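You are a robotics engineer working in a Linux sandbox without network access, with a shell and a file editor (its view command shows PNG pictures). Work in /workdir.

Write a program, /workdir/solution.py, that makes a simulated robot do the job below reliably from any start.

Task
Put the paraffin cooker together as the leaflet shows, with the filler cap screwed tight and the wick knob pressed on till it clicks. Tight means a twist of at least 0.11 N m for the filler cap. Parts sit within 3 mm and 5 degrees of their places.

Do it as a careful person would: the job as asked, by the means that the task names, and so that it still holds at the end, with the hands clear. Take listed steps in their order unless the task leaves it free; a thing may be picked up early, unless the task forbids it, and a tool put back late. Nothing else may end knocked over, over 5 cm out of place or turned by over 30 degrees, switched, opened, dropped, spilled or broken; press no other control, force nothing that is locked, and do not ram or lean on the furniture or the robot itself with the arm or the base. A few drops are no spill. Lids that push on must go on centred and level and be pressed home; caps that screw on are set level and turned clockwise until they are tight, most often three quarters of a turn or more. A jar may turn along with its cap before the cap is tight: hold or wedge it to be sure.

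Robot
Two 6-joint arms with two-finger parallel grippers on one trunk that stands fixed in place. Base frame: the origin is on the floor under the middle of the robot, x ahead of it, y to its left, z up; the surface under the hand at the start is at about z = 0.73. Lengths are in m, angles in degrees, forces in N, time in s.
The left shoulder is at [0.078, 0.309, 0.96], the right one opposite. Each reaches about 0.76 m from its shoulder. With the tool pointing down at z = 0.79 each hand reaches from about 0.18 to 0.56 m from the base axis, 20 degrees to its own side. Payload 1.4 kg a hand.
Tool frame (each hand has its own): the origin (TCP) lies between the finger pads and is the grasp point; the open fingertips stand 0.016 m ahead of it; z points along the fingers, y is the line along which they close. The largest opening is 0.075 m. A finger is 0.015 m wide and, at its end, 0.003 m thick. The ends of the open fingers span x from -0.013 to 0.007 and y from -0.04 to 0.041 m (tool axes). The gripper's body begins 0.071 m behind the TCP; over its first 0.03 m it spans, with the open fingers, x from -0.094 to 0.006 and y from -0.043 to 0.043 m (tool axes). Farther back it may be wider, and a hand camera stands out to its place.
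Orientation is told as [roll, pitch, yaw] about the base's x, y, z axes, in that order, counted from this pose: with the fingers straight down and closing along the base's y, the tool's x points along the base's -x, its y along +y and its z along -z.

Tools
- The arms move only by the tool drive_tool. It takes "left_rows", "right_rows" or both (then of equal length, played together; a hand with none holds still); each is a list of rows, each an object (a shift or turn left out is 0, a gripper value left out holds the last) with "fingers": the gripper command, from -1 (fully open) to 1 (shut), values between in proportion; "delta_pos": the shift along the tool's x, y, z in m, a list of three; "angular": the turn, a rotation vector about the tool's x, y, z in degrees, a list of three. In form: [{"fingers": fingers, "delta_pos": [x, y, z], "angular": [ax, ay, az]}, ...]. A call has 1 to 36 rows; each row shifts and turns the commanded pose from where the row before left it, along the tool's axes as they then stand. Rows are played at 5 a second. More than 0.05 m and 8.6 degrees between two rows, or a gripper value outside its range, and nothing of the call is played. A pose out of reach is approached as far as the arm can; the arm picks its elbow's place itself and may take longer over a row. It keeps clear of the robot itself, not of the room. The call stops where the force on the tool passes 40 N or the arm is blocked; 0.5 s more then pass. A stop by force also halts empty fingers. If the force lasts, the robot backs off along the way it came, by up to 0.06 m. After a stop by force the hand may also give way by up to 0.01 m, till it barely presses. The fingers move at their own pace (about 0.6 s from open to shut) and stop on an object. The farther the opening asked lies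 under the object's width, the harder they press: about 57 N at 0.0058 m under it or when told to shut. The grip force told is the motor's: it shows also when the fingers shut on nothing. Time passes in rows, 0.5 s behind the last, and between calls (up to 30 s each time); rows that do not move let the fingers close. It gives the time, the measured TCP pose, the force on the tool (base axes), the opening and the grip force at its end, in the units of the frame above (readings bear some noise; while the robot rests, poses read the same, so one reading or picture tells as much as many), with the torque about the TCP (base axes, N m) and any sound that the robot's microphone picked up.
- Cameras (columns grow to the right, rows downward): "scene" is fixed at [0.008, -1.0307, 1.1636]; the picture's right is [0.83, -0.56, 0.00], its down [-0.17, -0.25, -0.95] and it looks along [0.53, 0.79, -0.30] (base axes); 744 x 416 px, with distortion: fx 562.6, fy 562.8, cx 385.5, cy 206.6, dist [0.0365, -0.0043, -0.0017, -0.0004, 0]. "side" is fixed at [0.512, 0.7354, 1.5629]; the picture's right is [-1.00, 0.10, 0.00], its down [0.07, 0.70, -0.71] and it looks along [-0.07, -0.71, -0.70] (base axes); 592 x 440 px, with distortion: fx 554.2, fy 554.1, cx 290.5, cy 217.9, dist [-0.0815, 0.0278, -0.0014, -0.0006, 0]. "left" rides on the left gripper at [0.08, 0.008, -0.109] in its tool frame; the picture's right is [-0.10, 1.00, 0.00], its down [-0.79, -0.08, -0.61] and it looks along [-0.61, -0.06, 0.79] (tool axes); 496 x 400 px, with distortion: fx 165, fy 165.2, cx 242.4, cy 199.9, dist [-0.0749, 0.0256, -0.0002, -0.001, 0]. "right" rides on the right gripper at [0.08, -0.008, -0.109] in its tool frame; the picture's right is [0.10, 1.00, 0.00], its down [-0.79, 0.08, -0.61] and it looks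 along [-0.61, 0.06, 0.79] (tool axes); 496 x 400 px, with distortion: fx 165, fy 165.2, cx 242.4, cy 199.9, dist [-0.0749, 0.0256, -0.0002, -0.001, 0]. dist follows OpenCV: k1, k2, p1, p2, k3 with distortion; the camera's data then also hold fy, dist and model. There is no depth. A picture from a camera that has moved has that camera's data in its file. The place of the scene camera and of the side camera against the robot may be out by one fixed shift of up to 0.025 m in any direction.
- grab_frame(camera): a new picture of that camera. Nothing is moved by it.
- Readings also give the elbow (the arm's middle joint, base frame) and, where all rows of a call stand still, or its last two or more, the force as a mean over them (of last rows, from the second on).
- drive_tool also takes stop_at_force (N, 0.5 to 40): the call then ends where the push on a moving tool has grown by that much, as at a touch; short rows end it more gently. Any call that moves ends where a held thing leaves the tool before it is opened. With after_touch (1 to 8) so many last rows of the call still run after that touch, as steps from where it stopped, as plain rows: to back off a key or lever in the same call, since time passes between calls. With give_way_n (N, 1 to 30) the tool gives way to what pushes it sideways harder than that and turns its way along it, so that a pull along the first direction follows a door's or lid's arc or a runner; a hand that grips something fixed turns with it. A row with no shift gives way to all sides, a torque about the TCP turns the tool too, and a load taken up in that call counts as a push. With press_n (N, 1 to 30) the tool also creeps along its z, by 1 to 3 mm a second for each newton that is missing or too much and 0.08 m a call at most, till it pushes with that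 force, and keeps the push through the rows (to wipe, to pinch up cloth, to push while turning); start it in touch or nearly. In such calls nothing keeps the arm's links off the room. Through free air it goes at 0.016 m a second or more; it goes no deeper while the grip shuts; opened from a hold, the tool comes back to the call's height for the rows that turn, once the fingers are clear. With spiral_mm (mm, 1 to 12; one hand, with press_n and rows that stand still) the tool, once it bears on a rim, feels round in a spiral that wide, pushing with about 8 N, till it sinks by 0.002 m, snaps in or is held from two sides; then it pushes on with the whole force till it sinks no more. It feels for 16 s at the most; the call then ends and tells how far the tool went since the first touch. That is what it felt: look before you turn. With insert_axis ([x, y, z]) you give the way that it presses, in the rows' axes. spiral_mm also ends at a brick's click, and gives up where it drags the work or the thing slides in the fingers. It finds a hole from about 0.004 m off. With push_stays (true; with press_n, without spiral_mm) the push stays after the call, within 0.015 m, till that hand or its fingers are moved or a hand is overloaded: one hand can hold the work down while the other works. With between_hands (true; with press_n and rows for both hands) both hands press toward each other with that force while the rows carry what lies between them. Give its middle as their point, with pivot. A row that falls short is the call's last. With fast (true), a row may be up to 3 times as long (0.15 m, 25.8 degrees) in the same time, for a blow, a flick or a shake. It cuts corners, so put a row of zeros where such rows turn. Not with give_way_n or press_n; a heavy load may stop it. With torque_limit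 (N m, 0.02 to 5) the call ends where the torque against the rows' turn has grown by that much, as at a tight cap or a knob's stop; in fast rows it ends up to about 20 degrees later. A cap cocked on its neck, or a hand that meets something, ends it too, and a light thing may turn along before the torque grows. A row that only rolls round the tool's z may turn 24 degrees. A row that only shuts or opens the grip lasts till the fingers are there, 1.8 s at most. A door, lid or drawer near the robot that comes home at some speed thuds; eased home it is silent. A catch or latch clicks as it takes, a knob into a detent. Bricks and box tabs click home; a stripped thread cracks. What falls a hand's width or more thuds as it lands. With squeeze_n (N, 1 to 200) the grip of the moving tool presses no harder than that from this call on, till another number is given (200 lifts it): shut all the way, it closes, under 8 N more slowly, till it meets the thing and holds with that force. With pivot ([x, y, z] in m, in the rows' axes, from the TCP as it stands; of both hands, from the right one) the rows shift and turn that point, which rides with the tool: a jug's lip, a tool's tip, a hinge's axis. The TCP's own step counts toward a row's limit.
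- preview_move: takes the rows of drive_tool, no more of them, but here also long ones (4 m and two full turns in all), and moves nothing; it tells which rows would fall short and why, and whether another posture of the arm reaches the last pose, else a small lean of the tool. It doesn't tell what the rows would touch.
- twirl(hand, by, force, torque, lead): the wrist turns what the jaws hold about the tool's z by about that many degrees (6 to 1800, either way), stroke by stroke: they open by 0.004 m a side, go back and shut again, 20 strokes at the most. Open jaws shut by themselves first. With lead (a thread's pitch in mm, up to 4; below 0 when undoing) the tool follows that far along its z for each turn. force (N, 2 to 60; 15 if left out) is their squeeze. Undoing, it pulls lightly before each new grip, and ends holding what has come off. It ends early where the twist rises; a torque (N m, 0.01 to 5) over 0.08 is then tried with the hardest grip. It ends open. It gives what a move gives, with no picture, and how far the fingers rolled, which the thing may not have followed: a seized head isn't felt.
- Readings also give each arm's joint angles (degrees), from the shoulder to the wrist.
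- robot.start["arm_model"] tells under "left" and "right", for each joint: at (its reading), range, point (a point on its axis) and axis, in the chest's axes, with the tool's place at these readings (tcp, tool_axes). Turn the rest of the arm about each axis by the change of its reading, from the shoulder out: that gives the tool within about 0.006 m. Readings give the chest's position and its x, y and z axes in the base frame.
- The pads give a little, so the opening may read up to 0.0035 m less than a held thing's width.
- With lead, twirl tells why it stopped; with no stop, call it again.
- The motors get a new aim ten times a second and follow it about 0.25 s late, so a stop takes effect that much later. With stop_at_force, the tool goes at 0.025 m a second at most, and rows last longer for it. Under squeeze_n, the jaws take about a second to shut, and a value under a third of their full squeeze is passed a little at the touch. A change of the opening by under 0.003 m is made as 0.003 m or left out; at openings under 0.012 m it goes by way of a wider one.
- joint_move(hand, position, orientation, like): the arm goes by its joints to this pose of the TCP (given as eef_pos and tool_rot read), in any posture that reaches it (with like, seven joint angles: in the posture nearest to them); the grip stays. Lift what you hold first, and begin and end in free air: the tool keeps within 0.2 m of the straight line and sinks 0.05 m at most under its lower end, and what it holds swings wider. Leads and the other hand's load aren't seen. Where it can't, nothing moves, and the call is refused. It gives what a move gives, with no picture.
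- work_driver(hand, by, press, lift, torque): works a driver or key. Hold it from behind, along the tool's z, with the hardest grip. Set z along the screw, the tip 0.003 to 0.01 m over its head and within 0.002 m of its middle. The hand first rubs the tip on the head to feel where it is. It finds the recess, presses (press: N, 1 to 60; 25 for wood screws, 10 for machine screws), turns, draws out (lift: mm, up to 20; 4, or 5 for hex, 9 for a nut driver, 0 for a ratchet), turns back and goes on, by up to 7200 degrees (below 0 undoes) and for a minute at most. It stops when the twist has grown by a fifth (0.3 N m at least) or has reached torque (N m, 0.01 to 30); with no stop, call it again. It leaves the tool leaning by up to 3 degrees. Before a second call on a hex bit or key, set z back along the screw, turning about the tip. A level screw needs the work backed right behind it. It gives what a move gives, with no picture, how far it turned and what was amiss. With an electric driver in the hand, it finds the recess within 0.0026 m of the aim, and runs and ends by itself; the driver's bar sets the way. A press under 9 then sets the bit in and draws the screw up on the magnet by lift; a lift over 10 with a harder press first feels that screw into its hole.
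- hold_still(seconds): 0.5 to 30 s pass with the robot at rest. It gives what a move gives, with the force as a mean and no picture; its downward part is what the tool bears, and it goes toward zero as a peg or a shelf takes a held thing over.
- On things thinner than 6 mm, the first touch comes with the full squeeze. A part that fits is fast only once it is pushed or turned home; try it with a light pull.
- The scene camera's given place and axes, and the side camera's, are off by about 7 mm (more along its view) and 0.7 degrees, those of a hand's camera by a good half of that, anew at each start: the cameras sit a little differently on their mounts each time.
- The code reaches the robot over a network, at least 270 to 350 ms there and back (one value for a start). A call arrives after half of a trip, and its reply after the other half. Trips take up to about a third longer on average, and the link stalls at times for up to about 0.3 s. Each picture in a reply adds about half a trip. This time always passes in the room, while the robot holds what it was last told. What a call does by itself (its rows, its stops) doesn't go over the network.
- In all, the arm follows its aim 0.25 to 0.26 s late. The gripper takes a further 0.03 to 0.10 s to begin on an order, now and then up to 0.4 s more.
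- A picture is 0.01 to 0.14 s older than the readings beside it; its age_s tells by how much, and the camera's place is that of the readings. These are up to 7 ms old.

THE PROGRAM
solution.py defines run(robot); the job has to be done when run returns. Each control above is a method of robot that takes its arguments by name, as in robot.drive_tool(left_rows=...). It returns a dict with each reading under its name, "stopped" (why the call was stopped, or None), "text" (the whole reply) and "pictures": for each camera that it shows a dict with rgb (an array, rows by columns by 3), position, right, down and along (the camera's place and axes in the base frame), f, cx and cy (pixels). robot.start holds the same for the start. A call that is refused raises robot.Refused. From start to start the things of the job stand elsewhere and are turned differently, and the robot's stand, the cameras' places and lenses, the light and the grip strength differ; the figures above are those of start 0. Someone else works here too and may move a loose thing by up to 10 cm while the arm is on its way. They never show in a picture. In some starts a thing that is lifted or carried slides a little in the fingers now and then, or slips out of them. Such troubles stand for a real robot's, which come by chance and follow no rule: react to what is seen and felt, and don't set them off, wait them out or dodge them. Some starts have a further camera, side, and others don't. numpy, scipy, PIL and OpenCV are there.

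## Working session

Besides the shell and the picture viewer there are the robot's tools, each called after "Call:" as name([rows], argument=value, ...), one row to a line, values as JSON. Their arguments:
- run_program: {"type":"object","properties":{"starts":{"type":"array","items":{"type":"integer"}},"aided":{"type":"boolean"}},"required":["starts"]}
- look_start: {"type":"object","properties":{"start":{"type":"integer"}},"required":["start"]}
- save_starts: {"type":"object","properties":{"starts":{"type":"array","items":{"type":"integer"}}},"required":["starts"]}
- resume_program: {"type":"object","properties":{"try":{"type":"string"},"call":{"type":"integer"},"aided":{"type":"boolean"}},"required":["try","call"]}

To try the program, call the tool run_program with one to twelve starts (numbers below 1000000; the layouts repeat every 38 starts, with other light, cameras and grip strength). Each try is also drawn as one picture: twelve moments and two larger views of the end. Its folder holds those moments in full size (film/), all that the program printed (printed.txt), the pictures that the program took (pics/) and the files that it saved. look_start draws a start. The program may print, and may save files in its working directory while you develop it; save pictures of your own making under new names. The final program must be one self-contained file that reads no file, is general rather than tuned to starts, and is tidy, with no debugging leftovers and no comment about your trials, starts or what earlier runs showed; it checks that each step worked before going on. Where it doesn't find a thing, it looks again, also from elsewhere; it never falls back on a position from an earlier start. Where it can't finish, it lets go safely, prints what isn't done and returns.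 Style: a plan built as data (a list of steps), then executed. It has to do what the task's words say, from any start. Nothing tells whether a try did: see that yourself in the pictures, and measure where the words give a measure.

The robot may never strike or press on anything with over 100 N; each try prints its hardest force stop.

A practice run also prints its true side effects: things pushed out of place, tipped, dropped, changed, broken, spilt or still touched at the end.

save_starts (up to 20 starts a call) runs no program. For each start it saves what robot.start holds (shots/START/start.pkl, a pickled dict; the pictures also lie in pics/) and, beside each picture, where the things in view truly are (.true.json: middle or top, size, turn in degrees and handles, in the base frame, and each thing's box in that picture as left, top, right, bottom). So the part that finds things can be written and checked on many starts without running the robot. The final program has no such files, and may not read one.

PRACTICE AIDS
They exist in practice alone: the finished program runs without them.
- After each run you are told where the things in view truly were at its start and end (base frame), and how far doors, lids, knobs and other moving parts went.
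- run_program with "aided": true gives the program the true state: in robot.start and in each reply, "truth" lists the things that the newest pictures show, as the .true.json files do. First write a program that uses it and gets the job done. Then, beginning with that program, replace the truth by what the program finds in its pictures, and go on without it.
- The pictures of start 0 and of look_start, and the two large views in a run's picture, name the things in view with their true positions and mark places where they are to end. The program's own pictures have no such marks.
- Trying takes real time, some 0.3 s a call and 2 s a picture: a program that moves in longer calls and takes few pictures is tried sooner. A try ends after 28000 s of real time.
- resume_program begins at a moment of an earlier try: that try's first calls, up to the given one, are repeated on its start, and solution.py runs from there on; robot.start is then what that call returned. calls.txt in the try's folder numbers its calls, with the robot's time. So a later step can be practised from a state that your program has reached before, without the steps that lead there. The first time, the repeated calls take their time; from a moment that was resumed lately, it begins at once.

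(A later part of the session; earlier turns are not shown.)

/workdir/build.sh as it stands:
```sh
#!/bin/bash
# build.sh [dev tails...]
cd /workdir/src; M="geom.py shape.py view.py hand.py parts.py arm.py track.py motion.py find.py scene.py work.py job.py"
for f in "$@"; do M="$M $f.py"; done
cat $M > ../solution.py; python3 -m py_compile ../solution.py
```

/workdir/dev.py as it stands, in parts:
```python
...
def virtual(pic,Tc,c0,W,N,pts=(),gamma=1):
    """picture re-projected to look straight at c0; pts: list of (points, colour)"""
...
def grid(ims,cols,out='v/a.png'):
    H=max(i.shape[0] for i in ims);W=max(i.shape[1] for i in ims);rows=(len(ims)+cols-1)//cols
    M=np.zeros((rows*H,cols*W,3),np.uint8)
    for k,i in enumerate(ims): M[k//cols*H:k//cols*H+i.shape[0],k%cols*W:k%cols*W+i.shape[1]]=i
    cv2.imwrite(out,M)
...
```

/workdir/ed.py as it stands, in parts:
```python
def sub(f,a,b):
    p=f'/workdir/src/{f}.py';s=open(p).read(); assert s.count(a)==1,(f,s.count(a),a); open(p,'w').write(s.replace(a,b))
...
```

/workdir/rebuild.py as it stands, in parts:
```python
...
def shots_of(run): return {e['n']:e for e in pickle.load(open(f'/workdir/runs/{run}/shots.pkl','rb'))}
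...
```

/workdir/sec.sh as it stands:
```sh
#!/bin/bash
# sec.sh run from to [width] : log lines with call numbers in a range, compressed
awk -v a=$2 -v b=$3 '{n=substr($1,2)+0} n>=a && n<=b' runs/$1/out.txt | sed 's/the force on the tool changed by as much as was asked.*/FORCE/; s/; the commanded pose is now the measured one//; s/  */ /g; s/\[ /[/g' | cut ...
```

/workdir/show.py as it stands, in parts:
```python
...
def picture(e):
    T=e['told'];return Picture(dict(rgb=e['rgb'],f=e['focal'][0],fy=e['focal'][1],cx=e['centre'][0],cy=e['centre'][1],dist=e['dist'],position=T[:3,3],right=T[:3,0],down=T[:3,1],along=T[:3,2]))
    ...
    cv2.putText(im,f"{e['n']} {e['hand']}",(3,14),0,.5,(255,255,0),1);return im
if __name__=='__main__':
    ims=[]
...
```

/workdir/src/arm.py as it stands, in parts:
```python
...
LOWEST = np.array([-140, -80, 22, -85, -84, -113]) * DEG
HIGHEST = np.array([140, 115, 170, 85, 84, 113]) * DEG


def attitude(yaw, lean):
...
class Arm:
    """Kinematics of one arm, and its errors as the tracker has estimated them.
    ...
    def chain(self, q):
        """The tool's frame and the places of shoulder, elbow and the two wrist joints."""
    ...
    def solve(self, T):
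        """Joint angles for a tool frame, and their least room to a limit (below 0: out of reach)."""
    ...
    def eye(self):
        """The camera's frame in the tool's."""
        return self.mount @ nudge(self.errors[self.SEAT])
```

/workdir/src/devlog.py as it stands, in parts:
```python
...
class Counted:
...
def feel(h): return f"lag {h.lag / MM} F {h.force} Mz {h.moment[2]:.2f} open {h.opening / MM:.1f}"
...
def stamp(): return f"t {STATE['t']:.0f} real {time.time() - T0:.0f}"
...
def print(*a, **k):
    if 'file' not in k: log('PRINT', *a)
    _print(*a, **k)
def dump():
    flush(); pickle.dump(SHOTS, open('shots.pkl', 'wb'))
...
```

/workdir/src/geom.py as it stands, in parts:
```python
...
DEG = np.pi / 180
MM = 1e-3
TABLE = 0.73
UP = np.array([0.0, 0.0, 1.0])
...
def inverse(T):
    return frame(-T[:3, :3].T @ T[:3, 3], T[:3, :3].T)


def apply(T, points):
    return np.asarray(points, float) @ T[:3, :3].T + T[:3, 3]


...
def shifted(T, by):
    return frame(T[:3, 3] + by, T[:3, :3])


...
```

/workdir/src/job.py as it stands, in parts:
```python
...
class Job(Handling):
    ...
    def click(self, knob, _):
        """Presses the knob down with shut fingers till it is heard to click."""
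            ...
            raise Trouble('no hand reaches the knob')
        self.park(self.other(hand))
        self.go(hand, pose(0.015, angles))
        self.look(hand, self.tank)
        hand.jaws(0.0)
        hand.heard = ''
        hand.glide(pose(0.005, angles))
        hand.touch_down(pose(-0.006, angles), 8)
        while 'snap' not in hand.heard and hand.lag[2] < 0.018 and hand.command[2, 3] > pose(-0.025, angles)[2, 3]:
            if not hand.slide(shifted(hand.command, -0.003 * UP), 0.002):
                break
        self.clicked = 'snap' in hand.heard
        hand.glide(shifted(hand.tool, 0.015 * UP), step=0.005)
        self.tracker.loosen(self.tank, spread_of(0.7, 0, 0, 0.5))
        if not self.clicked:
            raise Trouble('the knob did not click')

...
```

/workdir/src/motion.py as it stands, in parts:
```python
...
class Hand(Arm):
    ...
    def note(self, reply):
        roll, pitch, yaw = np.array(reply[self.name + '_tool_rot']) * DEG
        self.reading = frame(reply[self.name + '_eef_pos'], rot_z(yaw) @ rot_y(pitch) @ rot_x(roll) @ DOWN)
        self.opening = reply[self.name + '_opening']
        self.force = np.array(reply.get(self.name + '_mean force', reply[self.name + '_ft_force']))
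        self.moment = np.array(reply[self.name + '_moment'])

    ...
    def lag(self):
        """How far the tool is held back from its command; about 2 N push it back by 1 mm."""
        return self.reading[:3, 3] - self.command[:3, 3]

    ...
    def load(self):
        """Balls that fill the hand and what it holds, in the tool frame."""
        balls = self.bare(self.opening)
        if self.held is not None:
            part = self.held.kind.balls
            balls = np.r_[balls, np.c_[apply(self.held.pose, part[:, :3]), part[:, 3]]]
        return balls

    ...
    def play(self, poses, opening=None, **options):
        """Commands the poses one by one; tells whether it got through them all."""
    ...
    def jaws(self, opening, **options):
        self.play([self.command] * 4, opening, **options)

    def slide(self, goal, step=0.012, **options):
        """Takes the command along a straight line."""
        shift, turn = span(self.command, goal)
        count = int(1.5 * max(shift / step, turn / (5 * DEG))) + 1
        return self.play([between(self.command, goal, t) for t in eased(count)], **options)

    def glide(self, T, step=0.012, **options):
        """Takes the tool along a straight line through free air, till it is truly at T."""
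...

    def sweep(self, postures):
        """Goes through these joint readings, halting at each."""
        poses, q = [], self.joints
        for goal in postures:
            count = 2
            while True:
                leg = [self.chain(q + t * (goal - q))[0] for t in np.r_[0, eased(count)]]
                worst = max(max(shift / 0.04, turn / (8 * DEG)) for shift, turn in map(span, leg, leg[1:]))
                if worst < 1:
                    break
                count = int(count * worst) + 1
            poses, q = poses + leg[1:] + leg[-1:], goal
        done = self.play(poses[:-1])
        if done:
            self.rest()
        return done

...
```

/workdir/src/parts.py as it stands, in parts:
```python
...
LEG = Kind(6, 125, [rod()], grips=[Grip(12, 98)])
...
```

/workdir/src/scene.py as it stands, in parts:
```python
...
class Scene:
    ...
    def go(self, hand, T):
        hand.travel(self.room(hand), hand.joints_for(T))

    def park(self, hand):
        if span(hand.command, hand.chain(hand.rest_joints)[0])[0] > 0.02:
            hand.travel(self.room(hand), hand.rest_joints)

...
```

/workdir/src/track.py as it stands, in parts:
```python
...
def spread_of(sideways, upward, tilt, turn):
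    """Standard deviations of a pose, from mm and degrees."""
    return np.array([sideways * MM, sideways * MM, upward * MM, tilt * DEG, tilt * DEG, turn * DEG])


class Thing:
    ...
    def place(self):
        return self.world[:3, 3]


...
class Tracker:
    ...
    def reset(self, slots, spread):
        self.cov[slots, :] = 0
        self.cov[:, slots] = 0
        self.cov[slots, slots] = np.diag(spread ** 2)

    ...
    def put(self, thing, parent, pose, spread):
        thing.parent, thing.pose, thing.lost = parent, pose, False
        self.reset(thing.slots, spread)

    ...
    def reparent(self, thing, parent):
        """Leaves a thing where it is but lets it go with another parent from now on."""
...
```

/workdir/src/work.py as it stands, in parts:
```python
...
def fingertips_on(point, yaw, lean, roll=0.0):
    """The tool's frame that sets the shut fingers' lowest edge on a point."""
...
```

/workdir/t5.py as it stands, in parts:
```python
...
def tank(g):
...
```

```bash
cd /workdir && head -30 src/x1.py; cat src/x2.py; cat ed.py; grep -h "touch" runs/013_*/out.txt | grep -v "lag \[0. 0. 0.\]" | cut -c1-170 | awk 'NR%6==0' | head -30
```

```text
SURVEY = [(0.27, 0.40, 0.97, 15, 12), (0.42, 0.36, 0.96, 10, 35), (0.30, 0.20, 0.96, -20, 15), (0.42, 0.14, 0.95, 0, 35), (0.36, 0.05, 0.94, -60, 20), (0.33, 0.0, 0.95, 10, 15)]
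def aided_setup(job, robot):
    T = robot.start['truth']; legs = sorted({tuple(t['centre']) for t in T if t['name'] == 'cooker leg'})
    def pose(t): return frame(t['centre'][:2] + [TABLE], rot_z((t['yaw'] + 90) * DEG))
    for t in T:
        th = job.tank if t['name'] == 'cooker tank' else job.parts.get(t['name'])
        if th: job.tracker.put(th, None, pose(t), spread_of(.6, .1, .05, .5))
    job.tracker.put(job.rack, None, frame([np.mean(legs, 0)[0], legs[0][1], TABLE]), spread_of(.6, .1, .05, .5))
    for i, c in enumerate(legs): job.tracker.put(job.parts[f'leg {i+1}'], None, frame([c[0], c[1], .736]), spread_of(.6, .1, .5, .5))
    for h in job.hands:
        log('seat', job.tracker.seat_camera(Shot(h, robot.start['pictures'][h.name])), h.errors[16:19] / MM)
    for h in job.hands:
        job.park(job.other(h))
        for x, y, z, yaw, lean in SURVEY:
            h.travel(job.room(), frame((x, y * h.side, z), attitude(yaw * h.side * DEG, lean * DEG)))
            job.look(h, job.tank, job.parts['cooker top'])
        log(h.name, h.errors[:6] / DEG, h.errors[6:9] / MM, h.errors[9:12] / DEG, h.errors[16:19] / MM)
def state(job, hand, step, tag):
    log(tag, rel(job, hand.held, step.at), 'lag', hand.lag / MM, 'F', hand.force, 'M', np.round(hand.moment, 2).tolist(), 'open', hand.opening)
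def screw_test(job, hand, step, grip):
    part = hand.held; goal = job.tank.world @ frame(step.at + job.height(part) * UP)
    room = job.room(); load = hand_balls(grip.width + .008)
    now = heading(inverse(goal) @ part.world); turns = now + np.arange(-120, 121, 10) * DEG
    okk = np.isfinite([hand.strain(room, job.upright(hand, goal, t), (0,), load) for t in turns]); log('range', okk.astype(int))
    lo = hi = 12
    while lo > 0 and okk[lo - 1]: lo -= 1
    while hi < 24 and okk[hi + 1]: hi += 1
    i = 12; total = 0; z = job.height(part)
    for stroke in range(12):
        while i > lo:
import re
def run(robot):
    robot = Counted(robot); job = Assembly(robot); h = job.hands[1]
    def probe(T, d, tag):
        q0 = h.solve(h.command)[0]; q1, r = h.solve(T)
        P = [h.command] + [h.chain(q0 + t * (q1 - q0))[0] for t in np.arange(1, 7) / 6] + [shifted(T, np.array(d) * i) for i in range(1, 31)]
        st = [twist(inverse(a) @ b) for a, b in zip(P, P[1:])]
        t = robot._r.preview_move(right_rows=[{'delta_pos': s[:3].tolist(), 'angular': (s[3:] / DEG).tolist()} for s in st])['text']
        m = re.search(r"row (\d+): ([^;)]*)", t)
        if tag == 0: log(t[:900])
        if m:
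            k = int(m.group(1)); B = apply(P[k], hand_balls(.075)[:, :3]); cam = apply(P[k], (.087, -.008, -.118))
            log(k, m.group(2)[:30], 'tcp', P[k][:3, 3] / MM, 'cam', cam / MM, 'lean', round(np.arccos(-T[2, 2]) / DEG), 'yaw', round(np.arctan2(-T[1, 0], -T[0, 0]) / DEG))
        else: log('free', P[-1][:3, 3] / MM, apply(P[-1], (.087, -.008, -.118)) / MM)
    n = 0
    for y in (-.1, -.3, -.55):
        for z in (.75, .8, .85, .88, .91):
            probe(frame((.39, y, z), attitude(0, 30 * DEG)), (-.006, 0, 0), n); n += 1
    for y in (0, -.1, -.5, -.6):
        probe(frame((.2, y, .97), attitude(0, 20 * DEG)), (0, 0, -.005), n)
    for y in (-.05, -.55):
        for z in (.75, .82):
            probe(frame((.3, y, z), attitude(np.sign(y + .3) * 90 * DEG, 0)), (-.006, 0, 0), n)
    L = job.hands[0]; L.sweep([L.solve(frame((.4, .05, .95), attitude(0, 20 * DEG)))[0]])
    for dx in (0, -.08, .08):
        probe(frame((.4 + dx, -.17, .95), attitude(0, 20 * DEG)), (0, .005, 0), n)
def sub(f,a,b):
    p=f'/workdir/src/{f}.py';s=open(p).read(); assert s.count(a)==1,(f,s.count(a),a); open(p,'w').write(s.replace(a,b))
def between_(f,a,b,new):
    p=f'/workdir/src/{f}.py';s=open(p).read(); i=s.index(a); j=s.index(b,i) if b else len(s); open(p,'w').write(s[:i]+new+s[j:])
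[363]    touch [57.1 55.3 49. ] tilt [-0.   0.1] yaw -45 lag [-0.5  0.2  4.5] F [-0.9  1.8  7.9] Mz 0.02 open 10.7
[102]    touch [-75.5  -0.8  70.5] tilt [-0.4 -0.1] yaw -45 lag [ 1.3 -1.1  3.4] F [-2.4 -0.3  7.7] Mz 0.01 open 27.7
[479]    touch [57.6 55.3 49.1] tilt [-0.4 -0.1] yaw -45 lag [0.7 0.3 4.7] F [-1.3  0.9  7.5] Mz -0.01 open 10.8
[281]    touch [ 1.2 -0.6 71.3] tilt [-0.1  0.1] yaw 90 lag [-0.4 -0.8  4.3] F [-0.7  0.1  7.2] Mz 0.00 open 34.8
[529]    touch [ -1.2   2.4 162.9] tilt [ 0.4 -0.8] yaw 90 lag [2.8 1.  4.3] F [-1.  -1.2  4.6] Mz -0.04 open 42.2
[70]    touch [249.1  57.4  -1.4] tilt [ 0.8 -0.1] yaw -32 lag [-0.9 -3.2  3.4] F [1.1 2.7 9.8] Mz 0.02 open 27.7
```

```bash
cd /workdir && cat > src/xr.py <<'E'
def resumed(robot, run, n, held=None):
    S = {e['n']: e for e in pickle.load(open(f'/workdir/runs/{run}/shots.pkl', 'rb')) if 'reading' in e}
    live = robot.start; robot = Counted(robot); robot.start = pickle.load(open('/workdir/shots/0/start.pkl', 'rb'))
    job = Job(robot); H = {h.name: h for h in job.hands}; e = S[n]; CALLS[0] = n
    for h in job.hands: job.tracker.reset(h.slots, np.r_[Arm.SPREAD[:22] * 0.12, Arm.SPREAD[22:]])
    for x in S.values():
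        if x['n'] <= n:
            h = H[x['hand']]; h.errors = x['errors'].copy(); h.mount = inverse(x['reading']) @ x['told']; h.seen_at = x['reading']
    r = robot._r.hold_still(seconds=0.5)
    for h in job.hands: h.note(r); h.command = h.reading
    T = {t.name: t for t in job.tracker.things}; sp = spread_of(1, .1, .05, .5)
    for name, W in e['things'].items(): job.tracker.put(T[name], None, W, sp)
    for t in job.parts:
        if t.lost or t.name == held: continue
        if t.place[2] > TABLE + 0.03: job.tracker.put(t, job.tank, inverse(job.tank.world) @ t.world, sp / 2)
        elif t.kind is LEG and t.place[2] > TABLE + 0.003: job.tracker.put(t, job.rack, inverse(job.rack.world) @ t.world, sp / 2)
    job.table = ConvexHull([W[:2, 3] for k, W in next(x for x in S.values() if len(x['things']) > 12)['things'].items() if 'leaflet' not in k and 'pack' not in k]).equations
    if held:
        hand = H[e['hand']]; p = T[held]; job.tracker.reparent(p, hand); hand.held = p; hand.grip = p.kind.grips[0]
    return job, T
def experiment(f):
    def run(robot):
        try: f(robot)
        except Exception: log(traceback.format_exc()); _print(traceback.format_exc()[-600:])
        log('END', stamp()); dump()
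    return run
def joints_told(h): return np.array(h.robot.last[h.name + '_joint angles'])
E
cat > src/x4.py <<'E'
@experiment
def run(robot):
    job, T = resumed(robot, '013_start65', 80); L, R = job.hands
    h = L; job.park(R); h.jaws(0.0)
    for at, yaw, lean in [((0.38, 0.06), -30, 0), ((0.38, 0.06), -30, 10), ((0.38, 0.06), -30, 30), ((0.42, 0.12), 40, 20), ((0.42, 0.46), 20, 10), ((0.6, 0.5), 15, 35), ((0.55, 0.5), 15, 25)]:
        pose = lambda z: fingertips_on(np.r_[at, TABLE + z], yaw * DEG, lean * DEG)
        try: job.go(h, pose(0.02))
        except Trouble as t: log('no', at, t); continue
        h.glide(pose(0.004)); log('POSE', at, yaw, lean, h.joints / DEG)
        for k in range(12):
            h.play([shifted(h.command, -0.003 * UP)] * 3)
            log('  ', feel(h), 'dq', np.round((h.solve(h.reading)[0] - h.joints) / DEG, 2).tolist(), 'M', np.round(h.moment, 2).tolist(), 'x', h.reading[:3, 3] / MM)
            if h.force[2] > 22: break
        h.glide(pose(0.02))
E
./build.sh devlog xr x4
```

```text
(no output)
```

Call:
resume_program(try="013_start65", call=80)

```text
start 65: the program ran to its end; ended at 268 s after 60 calls; force stops 3, the hardest at 43 N; side effects: cb candles was pushed out of place; cb candles is still touched; picture: runs/015_start65/film.png
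truly, at the start (base frame, m): cooker tank middle [0.505, 0.004, 0.773], turned 87.0 degrees; wick carrier middle [0.322, 0.175, 0.749], turned -13.0 degrees; inner flame tube middle [0.377, -0.284, 0.772], turned 176.0 degrees; outer flame tube middle [0.518, -0.172, 0.772], turned 171.0 degrees; burner jacket middle [0.373, -0.423, 0.777], turned 41.0 degrees; flame spreader middle [0.6, -0.164, 0.744], turned 156.0 degrees; filler strainer middle [0.329, 0.061, 0.746], turned 48.0 degrees; cooker leg middle [0.46, 0.385, 0.798], turned -90.0 degrees; cooker leg middle [0.505, 0.385, 0.798], turned -90.0 degrees; cooker leg middle [0.55, 0.385, 0.798], turned -90.0 degrees; cooker leg middle [0.595, 0.385, 0.798], turned -90.0 degrees; cooker top middle [0.537, 0.233, 0.744], turned -90.0 degrees; pot stand middle [0.563, -0.412, 0.745], turned 92.0 degrees; filler cap middle [0.313, 0.382, 0.741], turned 136.0 degrees; wick knob middle [0.366, -0.023, 0.739], turned 36.0 degrees; blue mailer right inner wall middle [0.407, 0.585, 0.731], turned to 0.0 degrees (shut 90.0, open 0.0)
truly, at the end (base frame, m): cooker tank middle [0.506, 0.004, 0.773], turned 86.0 degrees; wick carrier middle [0.322, 0.175, 0.749], turned -13.0 degrees; inner flame tube middle [0.377, -0.284, 0.772], turned 176.0 degrees; outer flame tube middle [0.518, -0.172, 0.772], turned 171.0 degrees; burner jacket middle [0.373, -0.423, 0.777], turned 41.0 degrees; flame spreader middle [0.6, -0.164, 0.744], turned 156.0 degrees; filler strainer middle [0.502, -0.072, 0.802], turned 29.0 degrees; cooker leg middle [0.46, 0.385, 0.798], turned -90.0 degrees; cooker leg middle [0.505, 0.385, 0.798], turned -90.0 degrees; cooker leg middle [0.55, 0.385, 0.798], turned -90.0 degrees; cooker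 leg middle [0.595, 0.385, 0.798], turned -90.0 degrees; cooker top middle [0.537, 0.233, 0.744], turned -90.0 degrees; pot stand middle [0.563, -0.412, 0.745], turned 92.0 degrees; filler cap middle [0.313, 0.382, 0.741], turned 136.0 degrees; wick knob middle [0.583, -0.001, 0.812], turned 62.0 degrees; candle pack middle [0.453, 0.489, 0.748], turned 0.0 degrees
truly, parts that move: blue mailer right inner wall turns from 90 (shut) to 0 (open) degrees: 0 at the start, 0 to 0 on the way, 0 at the end
```

```bash
cd /workdir && sed 's/  */ /g; s/\[ /[/g' runs/015_start65/out.txt | cut -c1-200 | head -60
```

```text
[83] POSE (0.38, 0.06) -30 0 [-38.9 46. 93.3 33.7 -0.8 -4.8]
[84] lag [0.2 -0. 1.1] F [-0.1 0. 0.7] Mz 0.02 open 0.0 dq [0.08, -0.03, -0.23, 0.36, -0.14, -0.08] M [0.01, -0.01, 0.02] x [369. 43.3 751.2]
[85] lag [-0.2 -0.1 1.7] F [-0.1 0.9 3.4] Mz 0.01 open 0.0 dq [0.03, -0.16, -0.16, 0.41, -0.15, -0.03] M [0.0, -0.03, 0.01] x [368.6 43.2 748.8]
[86] lag [-0.4 0.2 4.1] F [-0. 0.6 8.3] Mz 0.00 open 0.0 dq [0.05, -0.54, -0.1, 0.73, -0.14, -0.11] M [-0.03, -0.02, 0.0] x [368.4 43.5 748.2]
[87] lag [-0.4 0.4 6.1] F [-0.2 0.5 12.7] Mz 0.02 open 0.0 dq [0.04, -0.74, -0.25, 1.2, -0.05, -0.12] M [0.0, -0.05, 0.02] x [368.4 43.7 747.2]
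[88] lag [-0.8 0.7 8.6] F [-0.2 0.6 17.9] Mz 0.00 open 0.0 dq [0.04, -1.09, -0.28, 1.67, -0.06, -0.12] M [0.01, -0.04, 0.0] x [368. 44. 746.7]
[89] lag [-0.6 0.7 10.8] F [0.9 0.4 22.4] Mz 0.00 open 0.0 dq [0.07, -1.21, -0.66, 2.36, -0.08, -0.1] M [0.03, -0.04, 0.0] x [368.2 44. 745.9]
[92] POSE (0.38, 0.06) -30 10 [-39.6 38.5 106.1 18.4 1.1 -5.3]
[93] lag [-1. -0.3 0.8] F [0.2 -0. 0.7] Mz 0.00 open 0.0 dq [-0.13, -0.17, 0.07, 0.16, -0.04, 0.15] M [-0.04, 0.01, 0.0] x [369.6 41.7 756.6]
[94] lag [-0.8 0.2 1.6] F [-0.1 0.2 5.5] Mz 0.02 open 0.0 dq [-0.05, -0.25, -0.03, 0.44, -0.07, 0.22] M [0.04, 0.08, 0.02] x [369.8 42.2 754.4]
[95] lag [-1.2 -0. 3.9] F [-1.6 1.6 11.2] Mz 0.00 open 0.0 dq [-0.14, -0.49, -0.32, 1.17, 0.04, 0.12] M [0.07, 0.09, 0.0] x [369.4 42. 753.7]
[96] lag [-1.4 -0. 6. ] F [-1.8 1.9 15.9] Mz 0.03 open 0.0 dq [-0.16, -0.76, -0.45, 1.68, 0.03, 0.11] M [0.1, 0.17, 0.03] x [369.2 42. 752.8]
[97] lag [-1.4 0.5 8.4] F [-1.9 2. 21.2] Mz -0.03 open 0.0 dq [-0.1, -1.18, -0.41, 2.05, 0.02, 0.16] M [0.14, 0.19, -0.03] x [369.2 42.5 752.2]
[98] lag [-1.8 0.6 10.8] F [-2.2 2. 27.2] Mz -0.02 open 0.0 dq [-0.12, -1.54, -0.47, 2.58, 0.02, 0.14] M [0.17, 0.25, -0.02] x [368.8 42.6 751.6]
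[101] POSE (0.38, 0.06) -30 30 [-41.6 28.1 130. -14.9 5.6 -6. ]
[102] lag [-0.7 0.1 -0.1] F [-0.5 0.8 0.8] Mz 0.00 open 0.0 dq [-0.06, -0.04, 0.08, 0.04, 0.03, -0.02] M [-0.02, 0.02, 0.0] x [366.1 43.6 766.1]
[103] lag [-0.9 0.3 1.1] F [-2.5 2.1 7.7] Mz 0.01 open 0.0 dq [-0.06, -0.32, 0.13, 0.28, 0.03, -0.02] M [0.07, 0.1, 0.01] x [365.9 43.8 764.3]
[104] lag [-1. 0.5 3.4] F [-5. 3.9 15.8] Mz -0.03 open 0.0 dq [-0.04, -0.81, 0.14, 0.75, 0.02, -0.01] M [0.11, 0.16, -0.03] x [365.8 44. 763.6]
[105] lag [-1.1 0.7 5.6] F [-7.9 5.7 25.4] Mz 0.00 open 0.0 dq [-0.07, -1.27, 0.04, 1.42, 0.13, -0.04] M [0.2, 0.22, 0.0] x [365.7 44.2 762.8]
[108] POSE (0.42, 0.12) 40 20 [-31.3 35.5 111.6 19.5 18.3 -66.2]
[109] lag [-0.6 0.4 0.5] F [-0.3 -0.1 0.8] Mz -0.02 open 0.0 dq [0.05, -0.28, 0.38, -0.22, -0.09, -0.08] M [-0.05, 0.0, -0.02] x [405.2 106.6 757.3]
[110] lag [-1. 0. 1.6] F [-1.1 0.5 7.2] Mz -0.01 open 0.0 dq [-0.05, -0.42, 0.27, 0.12, -0.05, -0.11] M [-0.01, 0.07, -0.01] x [404.8 106.2 755.4]
[111] lag [-0.7 1. 3.5] F [-2.9 0.8 12.7] Mz 0.00 open 0.0 dq [0.1, -0.56, -0.16, 1.0, -0.06, 0.1] M [0.0, 0.11, 0.0] x [405.1 107.2 754.3]
[112] lag [-1. 0.9 5.9] F [-3.4 1.2 18.8] Mz 0.04 open 0.0 dq [0.04, -0.91, -0.28, 1.59, -0.01, 0.01] M [0.07, 0.14, 0.04] x [404.8 107.1 753.7]
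[113] lag [-1.2 1.5 8.1] F [-4.3 1.4 25.3] Mz 0.05 open 0.0 dq [0.09, -1.28, -0.3, 2.06, 0.02, 0.03] M [0.04, 0.2, 0.05] x [404.6 107.7 752.9]
[116] POSE (0.42, 0.46) 20 10 [26.8 36.8 110.7 16.1 -1.8 10.7]
[117] lag [-0.3 0.3 0.5] F [-0.5 -0. 0.5] Mz 0.03 open 0.0 dq [0.02, -0.1, 0.03, 0.07, 0.11, -0.07] M [-0.02, 0.03, 0.03] x [404.1 477.6 751.8]
[118] lag [-0.5 0.1 2.5] F [-1.1 -0.4 7.9] Mz -0.03 open 0.0 dq [-0.01, -0.39, -0.07, 0.56, 0.14, -0.09] M [-0.09, 0.07, -0.03] x [403.9 477.4 750.8]
[119] lag [-0.7 -0. 4.8] F [-1.2 -0.2 13.9] Mz 0.03 open 0.0 dq [0.03, -0.71, -0.21, 1.14, 0.05, -0.05] M [-0.06, 0.14, 0.03] x [403.7 477.3 750.1]
[120] lag [-0.8 -0.5 7. ] F [-2.5 -1. 19.3] Mz -0.03 open 0.0 dq [-0.04, -1.05, -0.29, 1.65, 0.06, -0.01] M [-0.1, 0.19, -0.03] x [403.6 476.8 749.3]
[121] lag [-0.9 -0.3 8.9] F [-2.5 -1.2 25.3] Mz -0.04 open 0.0 dq [-0.02, -1.24, -0.57, 2.31, 0.12, -0.09] M [-0.16, 0.2, -0.04] x [403.5 477. 748.2]
[123] SAYS stops so far: 1, the hardest at 40 N | stopped in row 13 (left hand): the force on the tool passed its limit at 40 N (the readings are from after the stop); the commanded pose is now the me
[123] no (0.6, 0.5) the left hand was stopped on its way
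[124] SAYS stops so far: 1, the hardest at 40 N
[125] SAYS stops so far: 1, the hardest at 40 N
[126] SAYS stops so far: 1, the hardest at 40 N
[126] POSE (0.55, 0.5) 15 25 [25.1 49.8 87.8 10.9 -4.6 13.2]
[127] SAYS stops so far: 2, the hardest at 43 N | stopped in row 2 (left hand): the force on the tool passed its limit at 43 N (the readings are from after the stop); the commanded pose is now the mea
[127] lag [0. 0. 0.] F [-3.3 -1.9 11.5] Mz -0.03 open 0.0 dq [0.0, 0.0, 0.0, 0.0, 0.0, 0.0] M [-0.05, 0.04, -0.03] x [568.6 527.7 797.4]
[128] SAYS stops so far: 2, the hardest at 43 N
[128] lag [0. 0.3 2.1] F [-4.6 -2.9 15.6] Mz -0.01 open 0.0 dq [0.02, -0.18, -0.27, 0.55, 0.01, 0.04] M [-0.03, 0.1, -0.01] x [568.6 528. 796.5]
[129] SAYS stops so far: 2, the hardest at 43 N
[129] lag [0.3 0.4 4.3] F [-4.6 -2.3 20.2] Mz -0.04 open 0.0 dq [0.03, -0.43, -0.33, 0.76, -0.02, 0.02] M [-0.11, 0.14, -0.04] x [568.9 528.1 795.7]
[130] SAYS stops so far: 2, the hardest at 43 N
[130] lag [6.2 1.3 7.6] F [-3.2 -2.4 18.8] Mz -0.04 open 0.0 dq [0.04, -0.4, -0.26, -0.98, -0.6, -0.09] M [-0.05, 0.11, -0.04] x [574.8 529. 796. ]
[131] SAYS stops so far: 3, the hardest at 43 N | stopped in row 2 (left hand): the force on the tool passed its limit at 40 N (the readings are from after the stop); the commanded pose is now the mea
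[131] lag [0. 0. 0.] F [2.5 0.4 -0.7] Mz 0.00 open 0.0 dq [0.0, 0.0, 0.0, 0.0, 0.0, 0.0] M [0.0, -0.05, 0.0] x [576. 529. 791.4]
[132] SAYS stops so far: 3, the hardest at 43 N
[132] lag [-1. -0.4 1.3] F [-1.6 -0.9 0.4] Mz 0.00 open 0.0 dq [-0.03, -0.21, -0.19, 0.8, 0.15, -0.09] M [0.02, -0.01, 0.0] x [575. 528.6 789.7]
[133] SAYS stops so far: 3, the hardest at 43 N
[133] lag [-0.7 -0.4 2.5] F [0.8 0.3 1.2] Mz 0.02 open 0.0 dq [-0.04, -0.4, -0.03, 0.61, 0.14, -0.06] M [-0.01, 0.06, 0.02] x [575.3 528.6 787.9]
[134] SAYS stops so far: 3, the hardest at 43 N
[134] lag [0.4 0.3 3.5] F [-0.1 -0.3 2.4] Mz 0.00 open 0.0 dq [-0.01, -0.4, -0.1, 0.38, 0.08, -0.03] M [-0.03, 0.03, 0.0] x [576.4 529.3 785.9]
[135] SAYS stops so far: 3, the hardest at 43 N
[135] lag [1.8 1.1 4.5] F [0.4 -0.3 2.7] Mz 0.02 open 0.0 dq [0.02, -0.42, -0.01, -0.21, 0.01, 0.03] M [0.0, 0.08, 0.02] x [577.8 530.1 783.9]
[136] SAYS stops so far: 3, the hardest at 43 N
[136] lag [2.7 1.1 5.9] F [0.3 0. 3.2] Mz -0.01 open 0.0 dq [-0.02, -0.55, 0.08, -0.47, -0.0, 0.01] M [-0.01, 0.03, -0.01] x [578.7 530.1 782.3]
[137] SAYS stops so far: 3, the hardest at 43 N
[137] lag [4.7 1.6 6.9] F [0.2 -0.2 3.4] Mz -0.01 open 0.0 dq [-0.05, -0.49, 0.02, -1.0, -0.03, 0.02] M [0.0, 0.08, -0.01] x [580.7 530.6 780.3]
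[138] SAYS stops so far: 3, the hardest at 43 N
```

```bash
cd /workdir && for d in runs/00[5-9]_* runs/01[0-3]_*; do [ -f $d/out.txt ] && grep -B4 -A3 "slipped" $d/out.txt | sed 's/  */ /g; s/\[ /[/g' | cut -c1-170 | sed "s|^|${d:5} |"; done | head -70
```

```text
010_start7 [432] look 432 left top:117/0.66/1.4 top~:117/0.66/0.8
010_start7 [436] taken [7. -76.9 21.5] lag [-0.7 1.3 -0.5] F [2.4 -0.2 -2.4] Mz -0.03 open 42.5 top[-3,0,11]/-4
010_start7 [436] set_down tank [0. 0. 0.]
010_start7 [437] SAYS heard: thud | stopped in row 10 (left hand): the held thing left the tool; the commanded pose is now the measured one
010_start7 [437] PRINT put in cooker top: the cooker top slipped out of the fingers; trying again
010_start7 [437] LOOK FOR cooker top
010_start7 [444] found [0.5 0.3 0.7] top[-2,1,0]/-16
010_start7 [444] take cooker top left lean 35 yaw 315 cost 3.4
013_start42 [215] look 215 right inner:162/0.63/0.7 inner~:162/0.63/0.6 outer:227/0.70/0.8 sprea:51/0.66/1.2 stand:93/0.74/2.0
013_start42 [219] taken [9.6 -0.2 65.8] lag [-0.7 0.3 -1.3] F [-1. 0.4 -0.9] Mz 0.00 open 35.3 inner[4,11,11]
013_start42 [219] set_down tank [0. 0. 0.]
013_start42 [220] SAYS stopped in row 15 (right hand): the held thing left the tool; the commanded pose is now the measured one
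013_start42 [220] PRINT put in inner flame tube: the inner flame tube slipped out of the fingers; trying again
013_start42 [220] LOOK FOR inner flame tube
013_start42 [282] PRINT put in inner flame tube: the inner flame tube is not to be found; trying again
013_start42 [282] LOOK FOR inner flame tube
013_start72 [404] look 404 right sprea:66/0.52/0.6 sprea~:67/0.52/0.3 stand:267/0.71/1.5
013_start72 [407] taken [3.2 0. 31. ] lag [-0.4 -0.5 -1.6] F [-0.5 0. -1.4] Mz 0.00 open 11.6 sprea[0,1,10]
013_start72 [407] set_down tank [0. 0. 0.]
013_start72 [408] SAYS heard: thud | stopped in row 15 (right hand): the held thing left the tool; the commanded pose is now the measured one
013_start72 [408] PRINT put in flame spreader: the flame spreader slipped out of the fingers; trying again
013_start72 [408] LOOK FOR flame spreader
013_start72 [415] found [0.3 -0.3 0.7] sprea[1,3,14]T143
013_start72 [415] take flame spreader right lean 10 yaw 330 cost 3.1
013_start75 [330] look 330 right jacke:274/0.63/1.0 jacke~:273/0.63/0.6
013_start75 [334] taken [38.2 48.7 81.3] lag [0.5 -0.5 0.2] F [0.5 1. -2.5] Mz 0.04 open 3.1 jacke[-3,-3,12]
013_start75 [334] set_down tank [0. 0. 0.]
013_start75 [335] SAYS stopped in row 5 (right hand): the held thing left the tool; the commanded pose is now the measured one
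013_start75 [335] PRINT put in burner jacket: the burner jacket slipped out of the fingers; trying again
013_start75 [335] LOOK FOR burner jacket
013_start75 [342] found [0.4 -0.7 0.7] jacke[-2,-2,0]
013_start75 [342] take burner jacket right lean 28 yaw 300 cost 2.9
013_start75 --
013_start75 [547] look 547 right stand:435/0.65/1.1 stand~:435/0.65/0.5
013_start75 [551] taken [48.6 -0. 3.7] lag [-0.4 0.6 -0. ] F [-1.5 0.8 -3.3] Mz 0.02 open 5.9 stand[-3,-1,12]/-0
013_start75 [551] set_down tank [0. 0. 0.]
013_start75 [552] SAYS stopped in row 4 (right hand): the held thing left the tool; the commanded pose is now the measured one
013_start75 [552] PRINT put in pot stand: the pot stand slipped out of the fingers; trying again
013_start75 [552] LOOK FOR pot stand
013_start75 [559] found [0.4 -0.4 0.7] stand[-3,-2,0]/-0
013_start75 [559] take pot stand right lean 28 yaw 0 cost 2.4
```

```bash
cd /workdir && export OMP_NUM_THREADS=1; python3 - <<'E'
src=open('show.py').read(); exec(src[:src.index("if __name__")])
ims=[]
for run,name,lo,hi,W in (('013_start42','inner flame',221,282,.16),('013_start72','spreader',409,425,.1)):
    S=load(run); c=[]
    for n,e in S.items():
        if lo<=n<=hi and 'cam' in e:
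            t=[t for t in e['truth'] if name in t['name']]
            if t:
                X=apply(inverse(e['cam']),t[0]['centre'])
                if X[2]>.6*np.linalg.norm(X): c.append((np.linalg.norm(X),n,t[0]))
    c.sort(key=lambda x:x[0]); print(run,c[0][2])
    for d,n,t in c[:3]:
        e=S[n]; ims.append(virtual(picture(e),e['cam'],np.array(t['centre']),W,420,(),.8))
grid(ims,3)
E
```

```text
013_start42 {'name': 'inner flame tube', 'centre': [0.31, -0.474, 0.748], 'size': [0.036, 0.036, 0.085], 'yaw': 150.0, 'tilt': 90, 'foot_top_z': [0.722, 0.773]}
013_start72 {'name': 'flame spreader', 'centre': [0.306, -0.342, 0.744], 'size': [0.048, 0.048, 0.027], 'yaw': 19.0, 'tilt': 143, 'foot_top_z': [0.716, 0.771]}
```

View /workdir/v/a.png

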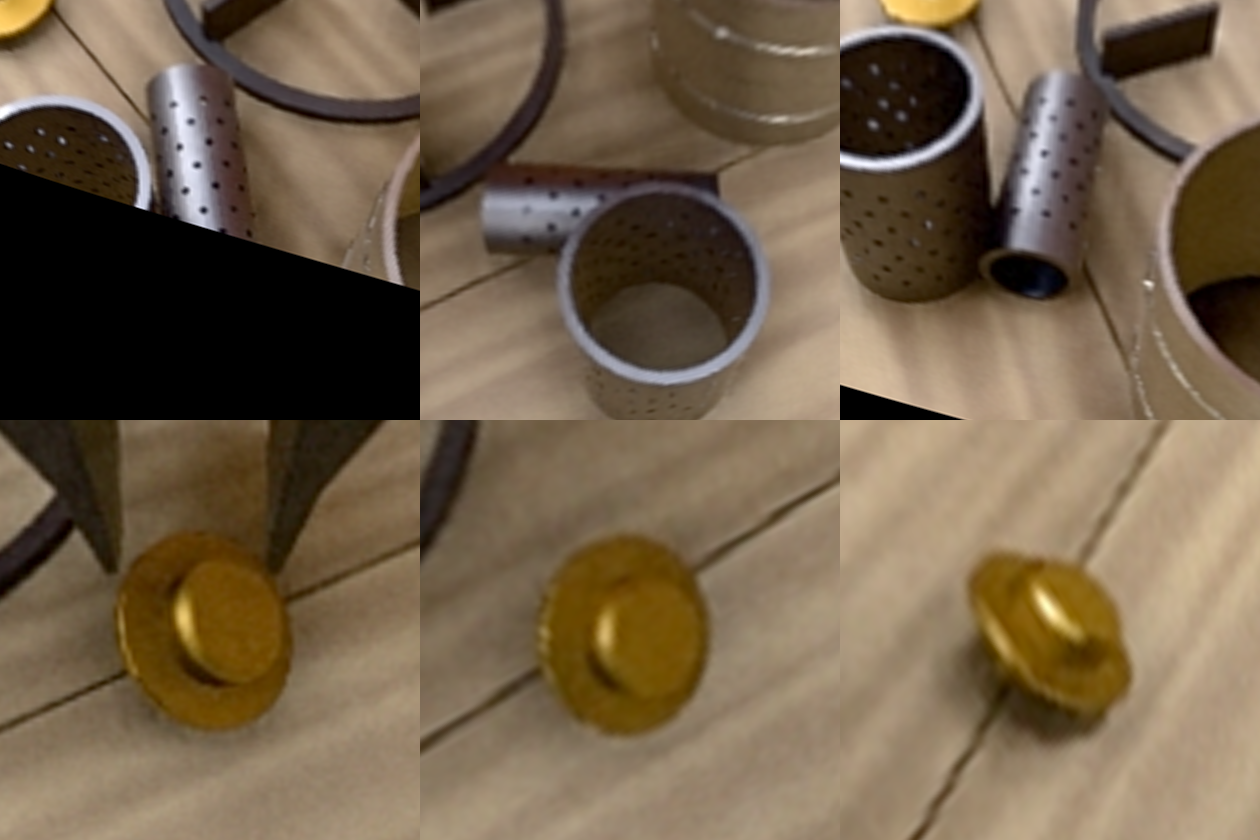

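```bash
cd /workdir && export OMP_NUM_THREADS=1; cat > t38.py <<'E'
exec(open('rebuild.py').read())
from scipy.optimize import least_squares
S=shots_of('013_start65'); a=Arm('left'); a.errors=[e for e in S.values() if e['hand']=='left' and e['n']<=80][-1]['errors']
D=[([-38.9,46,93.3,33.7,-.8,-4.8],(0.9+0.1,0.4-0.9,19.0),12,[0.04,-1.05,-0.5,1.95,.07,-.07]),
   ([-39.6,38.5,106.1,18.4,1.1,-5.3],(-2.1,1.8,21.7),12,[-.07,-1.29,-.44,2.14,.09,-.08]),
   ([-41.6,28.1,130,-14.9,5.6,-6],(-5.4,3.6,17.7),6,[0,-.95,-.09,1.14,.1,-.02]),
   ([-31.3,35.5,111.6,19.5,18.3,-66.2],(-3.2,.9,18.1),9,[.14,-.86,-.57,1.94,.07,.14]),
   ([26.8,36.8,110.7,16.1,-1.8,10.7],(-1.4,-.8,17.4),9,[0,-.85,-.5,1.75,0,0])]
def jac(q):
    f=lambda q:apply(a.chain(q)[0],(0,0,.016))
    return np.array([(f(q+1e-6*e)-f(q))/1e-6 for e in np.eye(6)]).T
for q,F,d,dq in D:
    q=np.array(q)*DEG; 
    for J in (jac(q),jac(q+a.errors[:6])): print('tau',J.T@F,'dq',dq)
def res(x,true=1,show=0):
    C=np.diag([x[0],x[0],x[1],x[2],x[2],x[2]]);r=[]
    for q,F,d,dq in D:
        J=jac(np.array(q)*DEG+true*a.errors[:6]); P=np.linalg.solve(J@C@J.T+x[3]*np.eye(3),[0,0,d*MM]); r+=list(P-F)
        if show: print(P,F)
    return r
for t in (0,1):
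    s=least_squares(res,[.003,.003,.05,1e-5],args=(t,),x_scale=[.001,.001,.01,1e-4],bounds=(0,1)); print(t,1/s.x,s.cost); res(s.x,t,1)
E
python3 t38.py
```

```text
tau [ 0.1  -7.52 -4.11 -0.05 -0.07 -0.01] dq [0.04, -1.05, -0.5, 1.95, 0.07, -0.07]
tau [ 0.1  -6.91 -3.55  0.52 -0.13 -0.01] dq [0.04, -1.05, -0.5, 1.95, 0.07, -0.07]
tau [ 0.02 -7.83 -3.69 -0.   -0.    0.01] dq [-0.07, -1.29, -0.44, 2.14, 0.09, -0.08]
tau [-0.   -7.13 -3.05  0.65 -0.08  0.01] dq [-0.07, -1.29, -0.44, 2.14, 0.09, -0.08]
tau [-0.28 -5.59 -1.89 -0.61  0.08  0.01] dq [0, -0.95, -0.09, 1.14, 0.1, -0.02]
tau [-0.3  -5.01 -1.36 -0.05  0.01  0.01] dq [0, -0.95, -0.09, 1.14, 0.1, -0.02]
tau [-0.3  -6.18 -2.72  0.05  0.18  0.04] dq [0.14, -0.86, -0.57, 1.94, 0.07, 0.14]
tau [-0.28 -5.66 -2.25  0.53  0.17  0.11] dq [0.14, -0.86, -0.57, 1.94, 0.07, 0.14]
tau [-0.03 -6.11 -3.01 -0.12  0.03  0.  ] dq [0, -0.85, -0.5, 1.75, 0, 0]
tau [-0.04 -5.53 -2.49  0.42 -0.03 -0.02] dq [0, -0.85, -0.5, 1.75, 0, 0]
0 [2.51e+02 2.58e+16 1.00e+00 3.46e+04] 4.056806677817886
[ 0.99 -0.02 18.58] (1.0, -0.5, 19.0)
[-2.21  1.9  21.94] (-2.1, 1.8, 21.7)
[-7.22  4.65 16.46] (-5.4, 3.6, 17.7)
[-3.53  0.02 17.72] (-3.2, 0.9, 18.1)
[-1.89 -1.2  17.89] (-1.4, -0.8, 17.4)
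1 [ 458.15  199.74   14.79 6987.17] 1.5734544672290356
[ 1.08  0.1  18.27] (1.0, -0.5, 19.0)
[-1.67  1.88 22.25] (-2.1, 1.8, 21.7)
[-5.93  4.17 17.12] (-5.4, 3.6, 17.7)
[-3.15  0.13 18.03] (-3.2, 0.9, 18.1)
[-1.59 -0.7  17.8 ] (-1.4, -0.8, 17.4)
```

```bash
cd /workdir && python3 - <<'E'
from ed import *
sub('arm','''HIGHEST = np.array([140, 115, 170, 85, 84, 113]) * DEG
''','''HIGHEST = np.array([140, 115, 170, 85, 84, 113]) * DEG
STIFFNESS = np.array([400, 400, 220, 18, 18, 18])  # N m / rad
''')
sub('motion','''    def sweep(self, postures):''','''    def press(self, forces, done):
        """Bears straight down on what the shut fingers touch, with one force after the other till `done()`.

        The wrist is far softer than the arm, so each joint is aimed off by just what that force bends it.
        """
        start, q = self.reading, self.solve(self.reading)[0]
        tips = np.array([apply(self.chain(q + self.errors[:6] + step)[0], (0, 0, 0.016))
                         for step in np.r_[np.zeros((1, 6)), 1e-5 * np.eye(6)]])
        bend = -(tips[1:, 2] - tips[0, 2]) / 1e-5 / STIFFNESS
        for force in forces:
            went = self.slide(shifted(self.chain(q + force * bend)[0], -force / 7000 * UP), 0.004)
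            if done() or not went or np.linalg.norm((self.reading - start)[:2, 3]) > 0.007:
                break
        self.slide(start, 0.008)

    def sweep(self, postures):''')
sub('job','''        while 'snap' not in hand.heard and hand.lag[2] < 0.018 and hand.command[2, 3] > pose(-0.025, angles)[2, 3]:
            if not hand.slide(shifted(hand.command, -0.003 * UP), 0.002):
                break
''','''        hand.press(range(8, 41, 4), lambda: 'snap' in hand.heard)
''')
E
cat > src/x4.py <<'E'
@experiment
def run(robot):
    job, T = resumed(robot, '013_start65', 80); L, R = job.hands
    STATE['dragging'] = True
    job.click(T['wick knob'], None)
E
./build.sh devlog xr x4; grep -h -A8 "== click" runs/013_start{48,53,61,75,72,42}/out.txt | grep -v look | sed 's/  */ /g; s/\[ /[/g' | cut -c1-120
```

```text
[82] == click wick knob t 177 real 573
[87] SAYS stopped in row 6 (left hand): the force on the tool changed by as much as was asked; the commanded pose now li
[88] SAYS stopped in row 3 (left hand): the force on the tool changed by as much as was asked; the commanded pose now li
[88] touch z 110.6 lag [0. 0. 0.] F [-1.5 1.5 -0.1] Mz -0.03 open 0.0
[93] SAYS heard: snap
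[95] TRUE wick knob [-76. -1.] 72 tilt 0 yaw 140.0 tank[3,4,0]/1
[95] == put in filler cap t 201 real 612
[95] take filler cap left lean 28 yaw 315 cost 2.6
--
[106] == click wick knob t 233 real 649
[111] SAYS stopped in row 5 (right hand): the force on the tool changed by as much as was asked; the commanded pose now 
[111] touch z 106.3 lag [0. 0. 0.] F [-0.4 -0.8 0.1] Mz -0.01 open 0.0
[115] SAYS heard: snap
[117] TRUE wick knob [-77. 0.] 72 tilt 0 yaw -59.0 tank[-3,-1,0]/-0
[117] == put in filler cap t 253 real 686
[117] bring_nearer filler cap
[117] drag filler cap [0.7 -0.1 0.7]
--
[92] == click wick knob t 203 real 641
[97] SAYS stopped in row 6 (right hand): the force on the tool changed by as much as was asked; the commanded pose now l
[97] touch z 107.5 lag [0. 0. 0.] F [0.8 0. 2.7] Mz 0.03 open 0.0
[103] SAYS heard: snap
[105] TRUE wick knob [-77. -1.] 72 tilt 0 yaw -102.0 tank[-6,1,0]/0
[105] == put in filler cap t 228 real 685
[105] take filler cap right lean 48 yaw 60 cost 3.3
--
[78] == click wick knob t 163 real 539
[83] SAYS stopped in row 5 (right hand): the force on the tool changed by as much as was asked; the commanded pose now l
[83] touch z 107.6 lag [0. 0. 0.] F [1.8 -0.4 2.5] Mz 0.01 open 0.0
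[85] SAYS heard: snap
[86] TRUE wick knob [-77. 0.] 72 tilt 0 yaw 242.0 tank[-5,-2,0]/-0
[86] == put in filler cap t 179 real 564
[86] take filler cap right lean 20 yaw 30 cost 2.5
--
[99] == click wick knob t 219 real 649
[104] SAYS stopped in row 6 (left hand): the force on the tool changed by as much as was asked; the commanded pose now l
[104] touch z 109.1 lag [0. 0. 0.] F [-0.4 1. 1.1] Mz -0.02 open 0.0
[108] SAYS heard: snap
[109] TRUE wick knob [-77. -1.] 72 tilt 0 yaw -47.0 tank[-1,3,0]/0
[109] == put in filler cap t 239 real 677
[109] take filler cap left lean 10 yaw 345 cost 2.4
--
[78] == click wick knob t 155 real 477
[83] SAYS stopped in row 6 (right hand): the force on the tool changed by as much as was asked; the commanded pose now l
[83] touch z 105.8 lag [0. 0. 0.] F [0.7 0.4 2.4] Mz 0.01 open 0.0
[85] SAYS heard: snap
[86] TRUE wick knob [-77. 0.] 72 tilt 0 yaw -64.0 tank[-2,13,0]/1
[86] == put in filler cap t 170 real 504
[86] take filler cap right lean 20 yaw 75 cost 2.4
```

Call:
resume_program(try="013_start65", call=80)

```text
start 65: the program ran to its end; ended at 190 s after 13 calls; force stops 0; side effects: none; picture: runs/016_start65/film.png
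truly, at the start (base frame, m): cooker tank middle [0.505, 0.004, 0.773], turned 87.0 degrees; wick carrier middle [0.322, 0.175, 0.749], turned -13.0 degrees; inner flame tube middle [0.377, -0.284, 0.772], turned 176.0 degrees; outer flame tube middle [0.518, -0.172, 0.772], turned 171.0 degrees; burner jacket middle [0.373, -0.423, 0.777], turned 41.0 degrees; flame spreader middle [0.6, -0.164, 0.744], turned 156.0 degrees; filler strainer middle [0.329, 0.061, 0.746], turned 48.0 degrees; cooker leg middle [0.46, 0.385, 0.798], turned -90.0 degrees; cooker leg middle [0.505, 0.385, 0.798], turned -90.0 degrees; cooker leg middle [0.55, 0.385, 0.798], turned -90.0 degrees; cooker leg middle [0.595, 0.385, 0.798], turned -90.0 degrees; cooker top middle [0.537, 0.233, 0.744], turned -90.0 degrees; pot stand middle [0.563, -0.412, 0.745], turned 92.0 degrees; filler cap middle [0.313, 0.382, 0.741], turned 136.0 degrees; wick knob middle [0.366, -0.023, 0.739], turned 36.0 degrees; blue mailer right inner wall middle [0.407, 0.585, 0.731], turned to 0.0 degrees (shut 90.0, open 0.0)
truly, at the end (base frame, m): cooker tank middle [0.507, 0.004, 0.773], turned 86.0 degrees; wick carrier middle [0.322, 0.175, 0.749], turned -13.0 degrees; inner flame tube middle [0.377, -0.284, 0.772], turned 176.0 degrees; outer flame tube middle [0.518, -0.172, 0.772], turned 171.0 degrees; burner jacket middle [0.373, -0.423, 0.777], turned 41.0 degrees; flame spreader middle [0.6, -0.164, 0.744], turned 156.0 degrees; filler strainer middle [0.502, -0.072, 0.802], turned 29.0 degrees; cooker leg middle [0.46, 0.385, 0.798], turned -90.0 degrees; cooker leg middle [0.505, 0.385, 0.798], turned -90.0 degrees; cooker leg middle [0.55, 0.385, 0.798], turned -90.0 degrees; cooker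 leg middle [0.595, 0.385, 0.798], turned -90.0 degrees; cooker top middle [0.537, 0.233, 0.744], turned -90.0 degrees; pot stand middle [0.563, -0.412, 0.745], turned 92.0 degrees; filler cap middle [0.313, 0.382, 0.741], turned 136.0 degrees; wick knob middle [0.583, -0.001, 0.81], turned 62.0 degrees; cooker leaflet middle [0.758, -0.057, 0.863], turned -90.0 degrees
truly, parts that move: blue mailer right inner wall turns from 90 (shut) to 0 (open) degrees: 0 at the start, 0 to 0 on the way, 0 at the end
```

```bash
cd /workdir && ./sec.sh 016_start65 0 999
```

```text
[82] look 82 left tank:415/0.66/1.0 tank~:415/0.66/0.8 outer:132/0.72/1.2 sprea:43/0.73/0.4
[84] slide True [589.2 -5.3 844.3] lag [-0. 0.2 1.3] F [0.3 0.3 -0.8] Mz 0.05 open 0.0
[85] SAYS stopped in row 6 (left hand): FORCE
[85] slide False [589.1 -5.4 840.3] lag [0. 0. 0.] F [-2.6 0.9 0.6] Mz -0.02 open 0.0
[86] SAYS stopped in row 5 (left hand): FORCE
[86] slide False [590.1 -5.7 839.8] lag [0. 0. 0.] F [-2.5 1.3 0.6] Mz 0.03 open 0.0
[86] touch z 109.8 lag [0. 0. 0.] F [-2.5 1.3 0.6] Mz 0.03 open 0.0
[87] slide True [588.6 -5.8 836.1] lag [11.8 -8.2 15. ] F [-0.7 0.9 10.1] Mz 0.04 open 0.0
[88] slide True [587.7 -6.4 834.3] lag [17.7 -13.1 22. ] F [-3.5 0.6 13.8] Mz 0.01 open 0.0
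[89] SAYS heard: snap
[89] slide True [586.1 -5.8 831.5] lag [23.1 -16.9 27.7] F [-3.8 2. 16.3] Mz 0.02 open 0.0
[90] slide True [589.6 -6.4 838.3] lag [-0.5 -0.7 -1.5] F [-1.2 0.4 2.2] Mz -0.01 open 0.0
[91] slide True [589.1 -6.9 849.8] lag [-0.4 -0.6 -3.6] F [-0.7 0.8 -1.6] Mz -0.01 open 0.0
[92] slide True [590. -6.9 854.2] lag [0.5 -0.5 0.8] F [-1.1 0.9 -0.6] Mz -0.02 open 0.0
[92] END t 190 real 50
```

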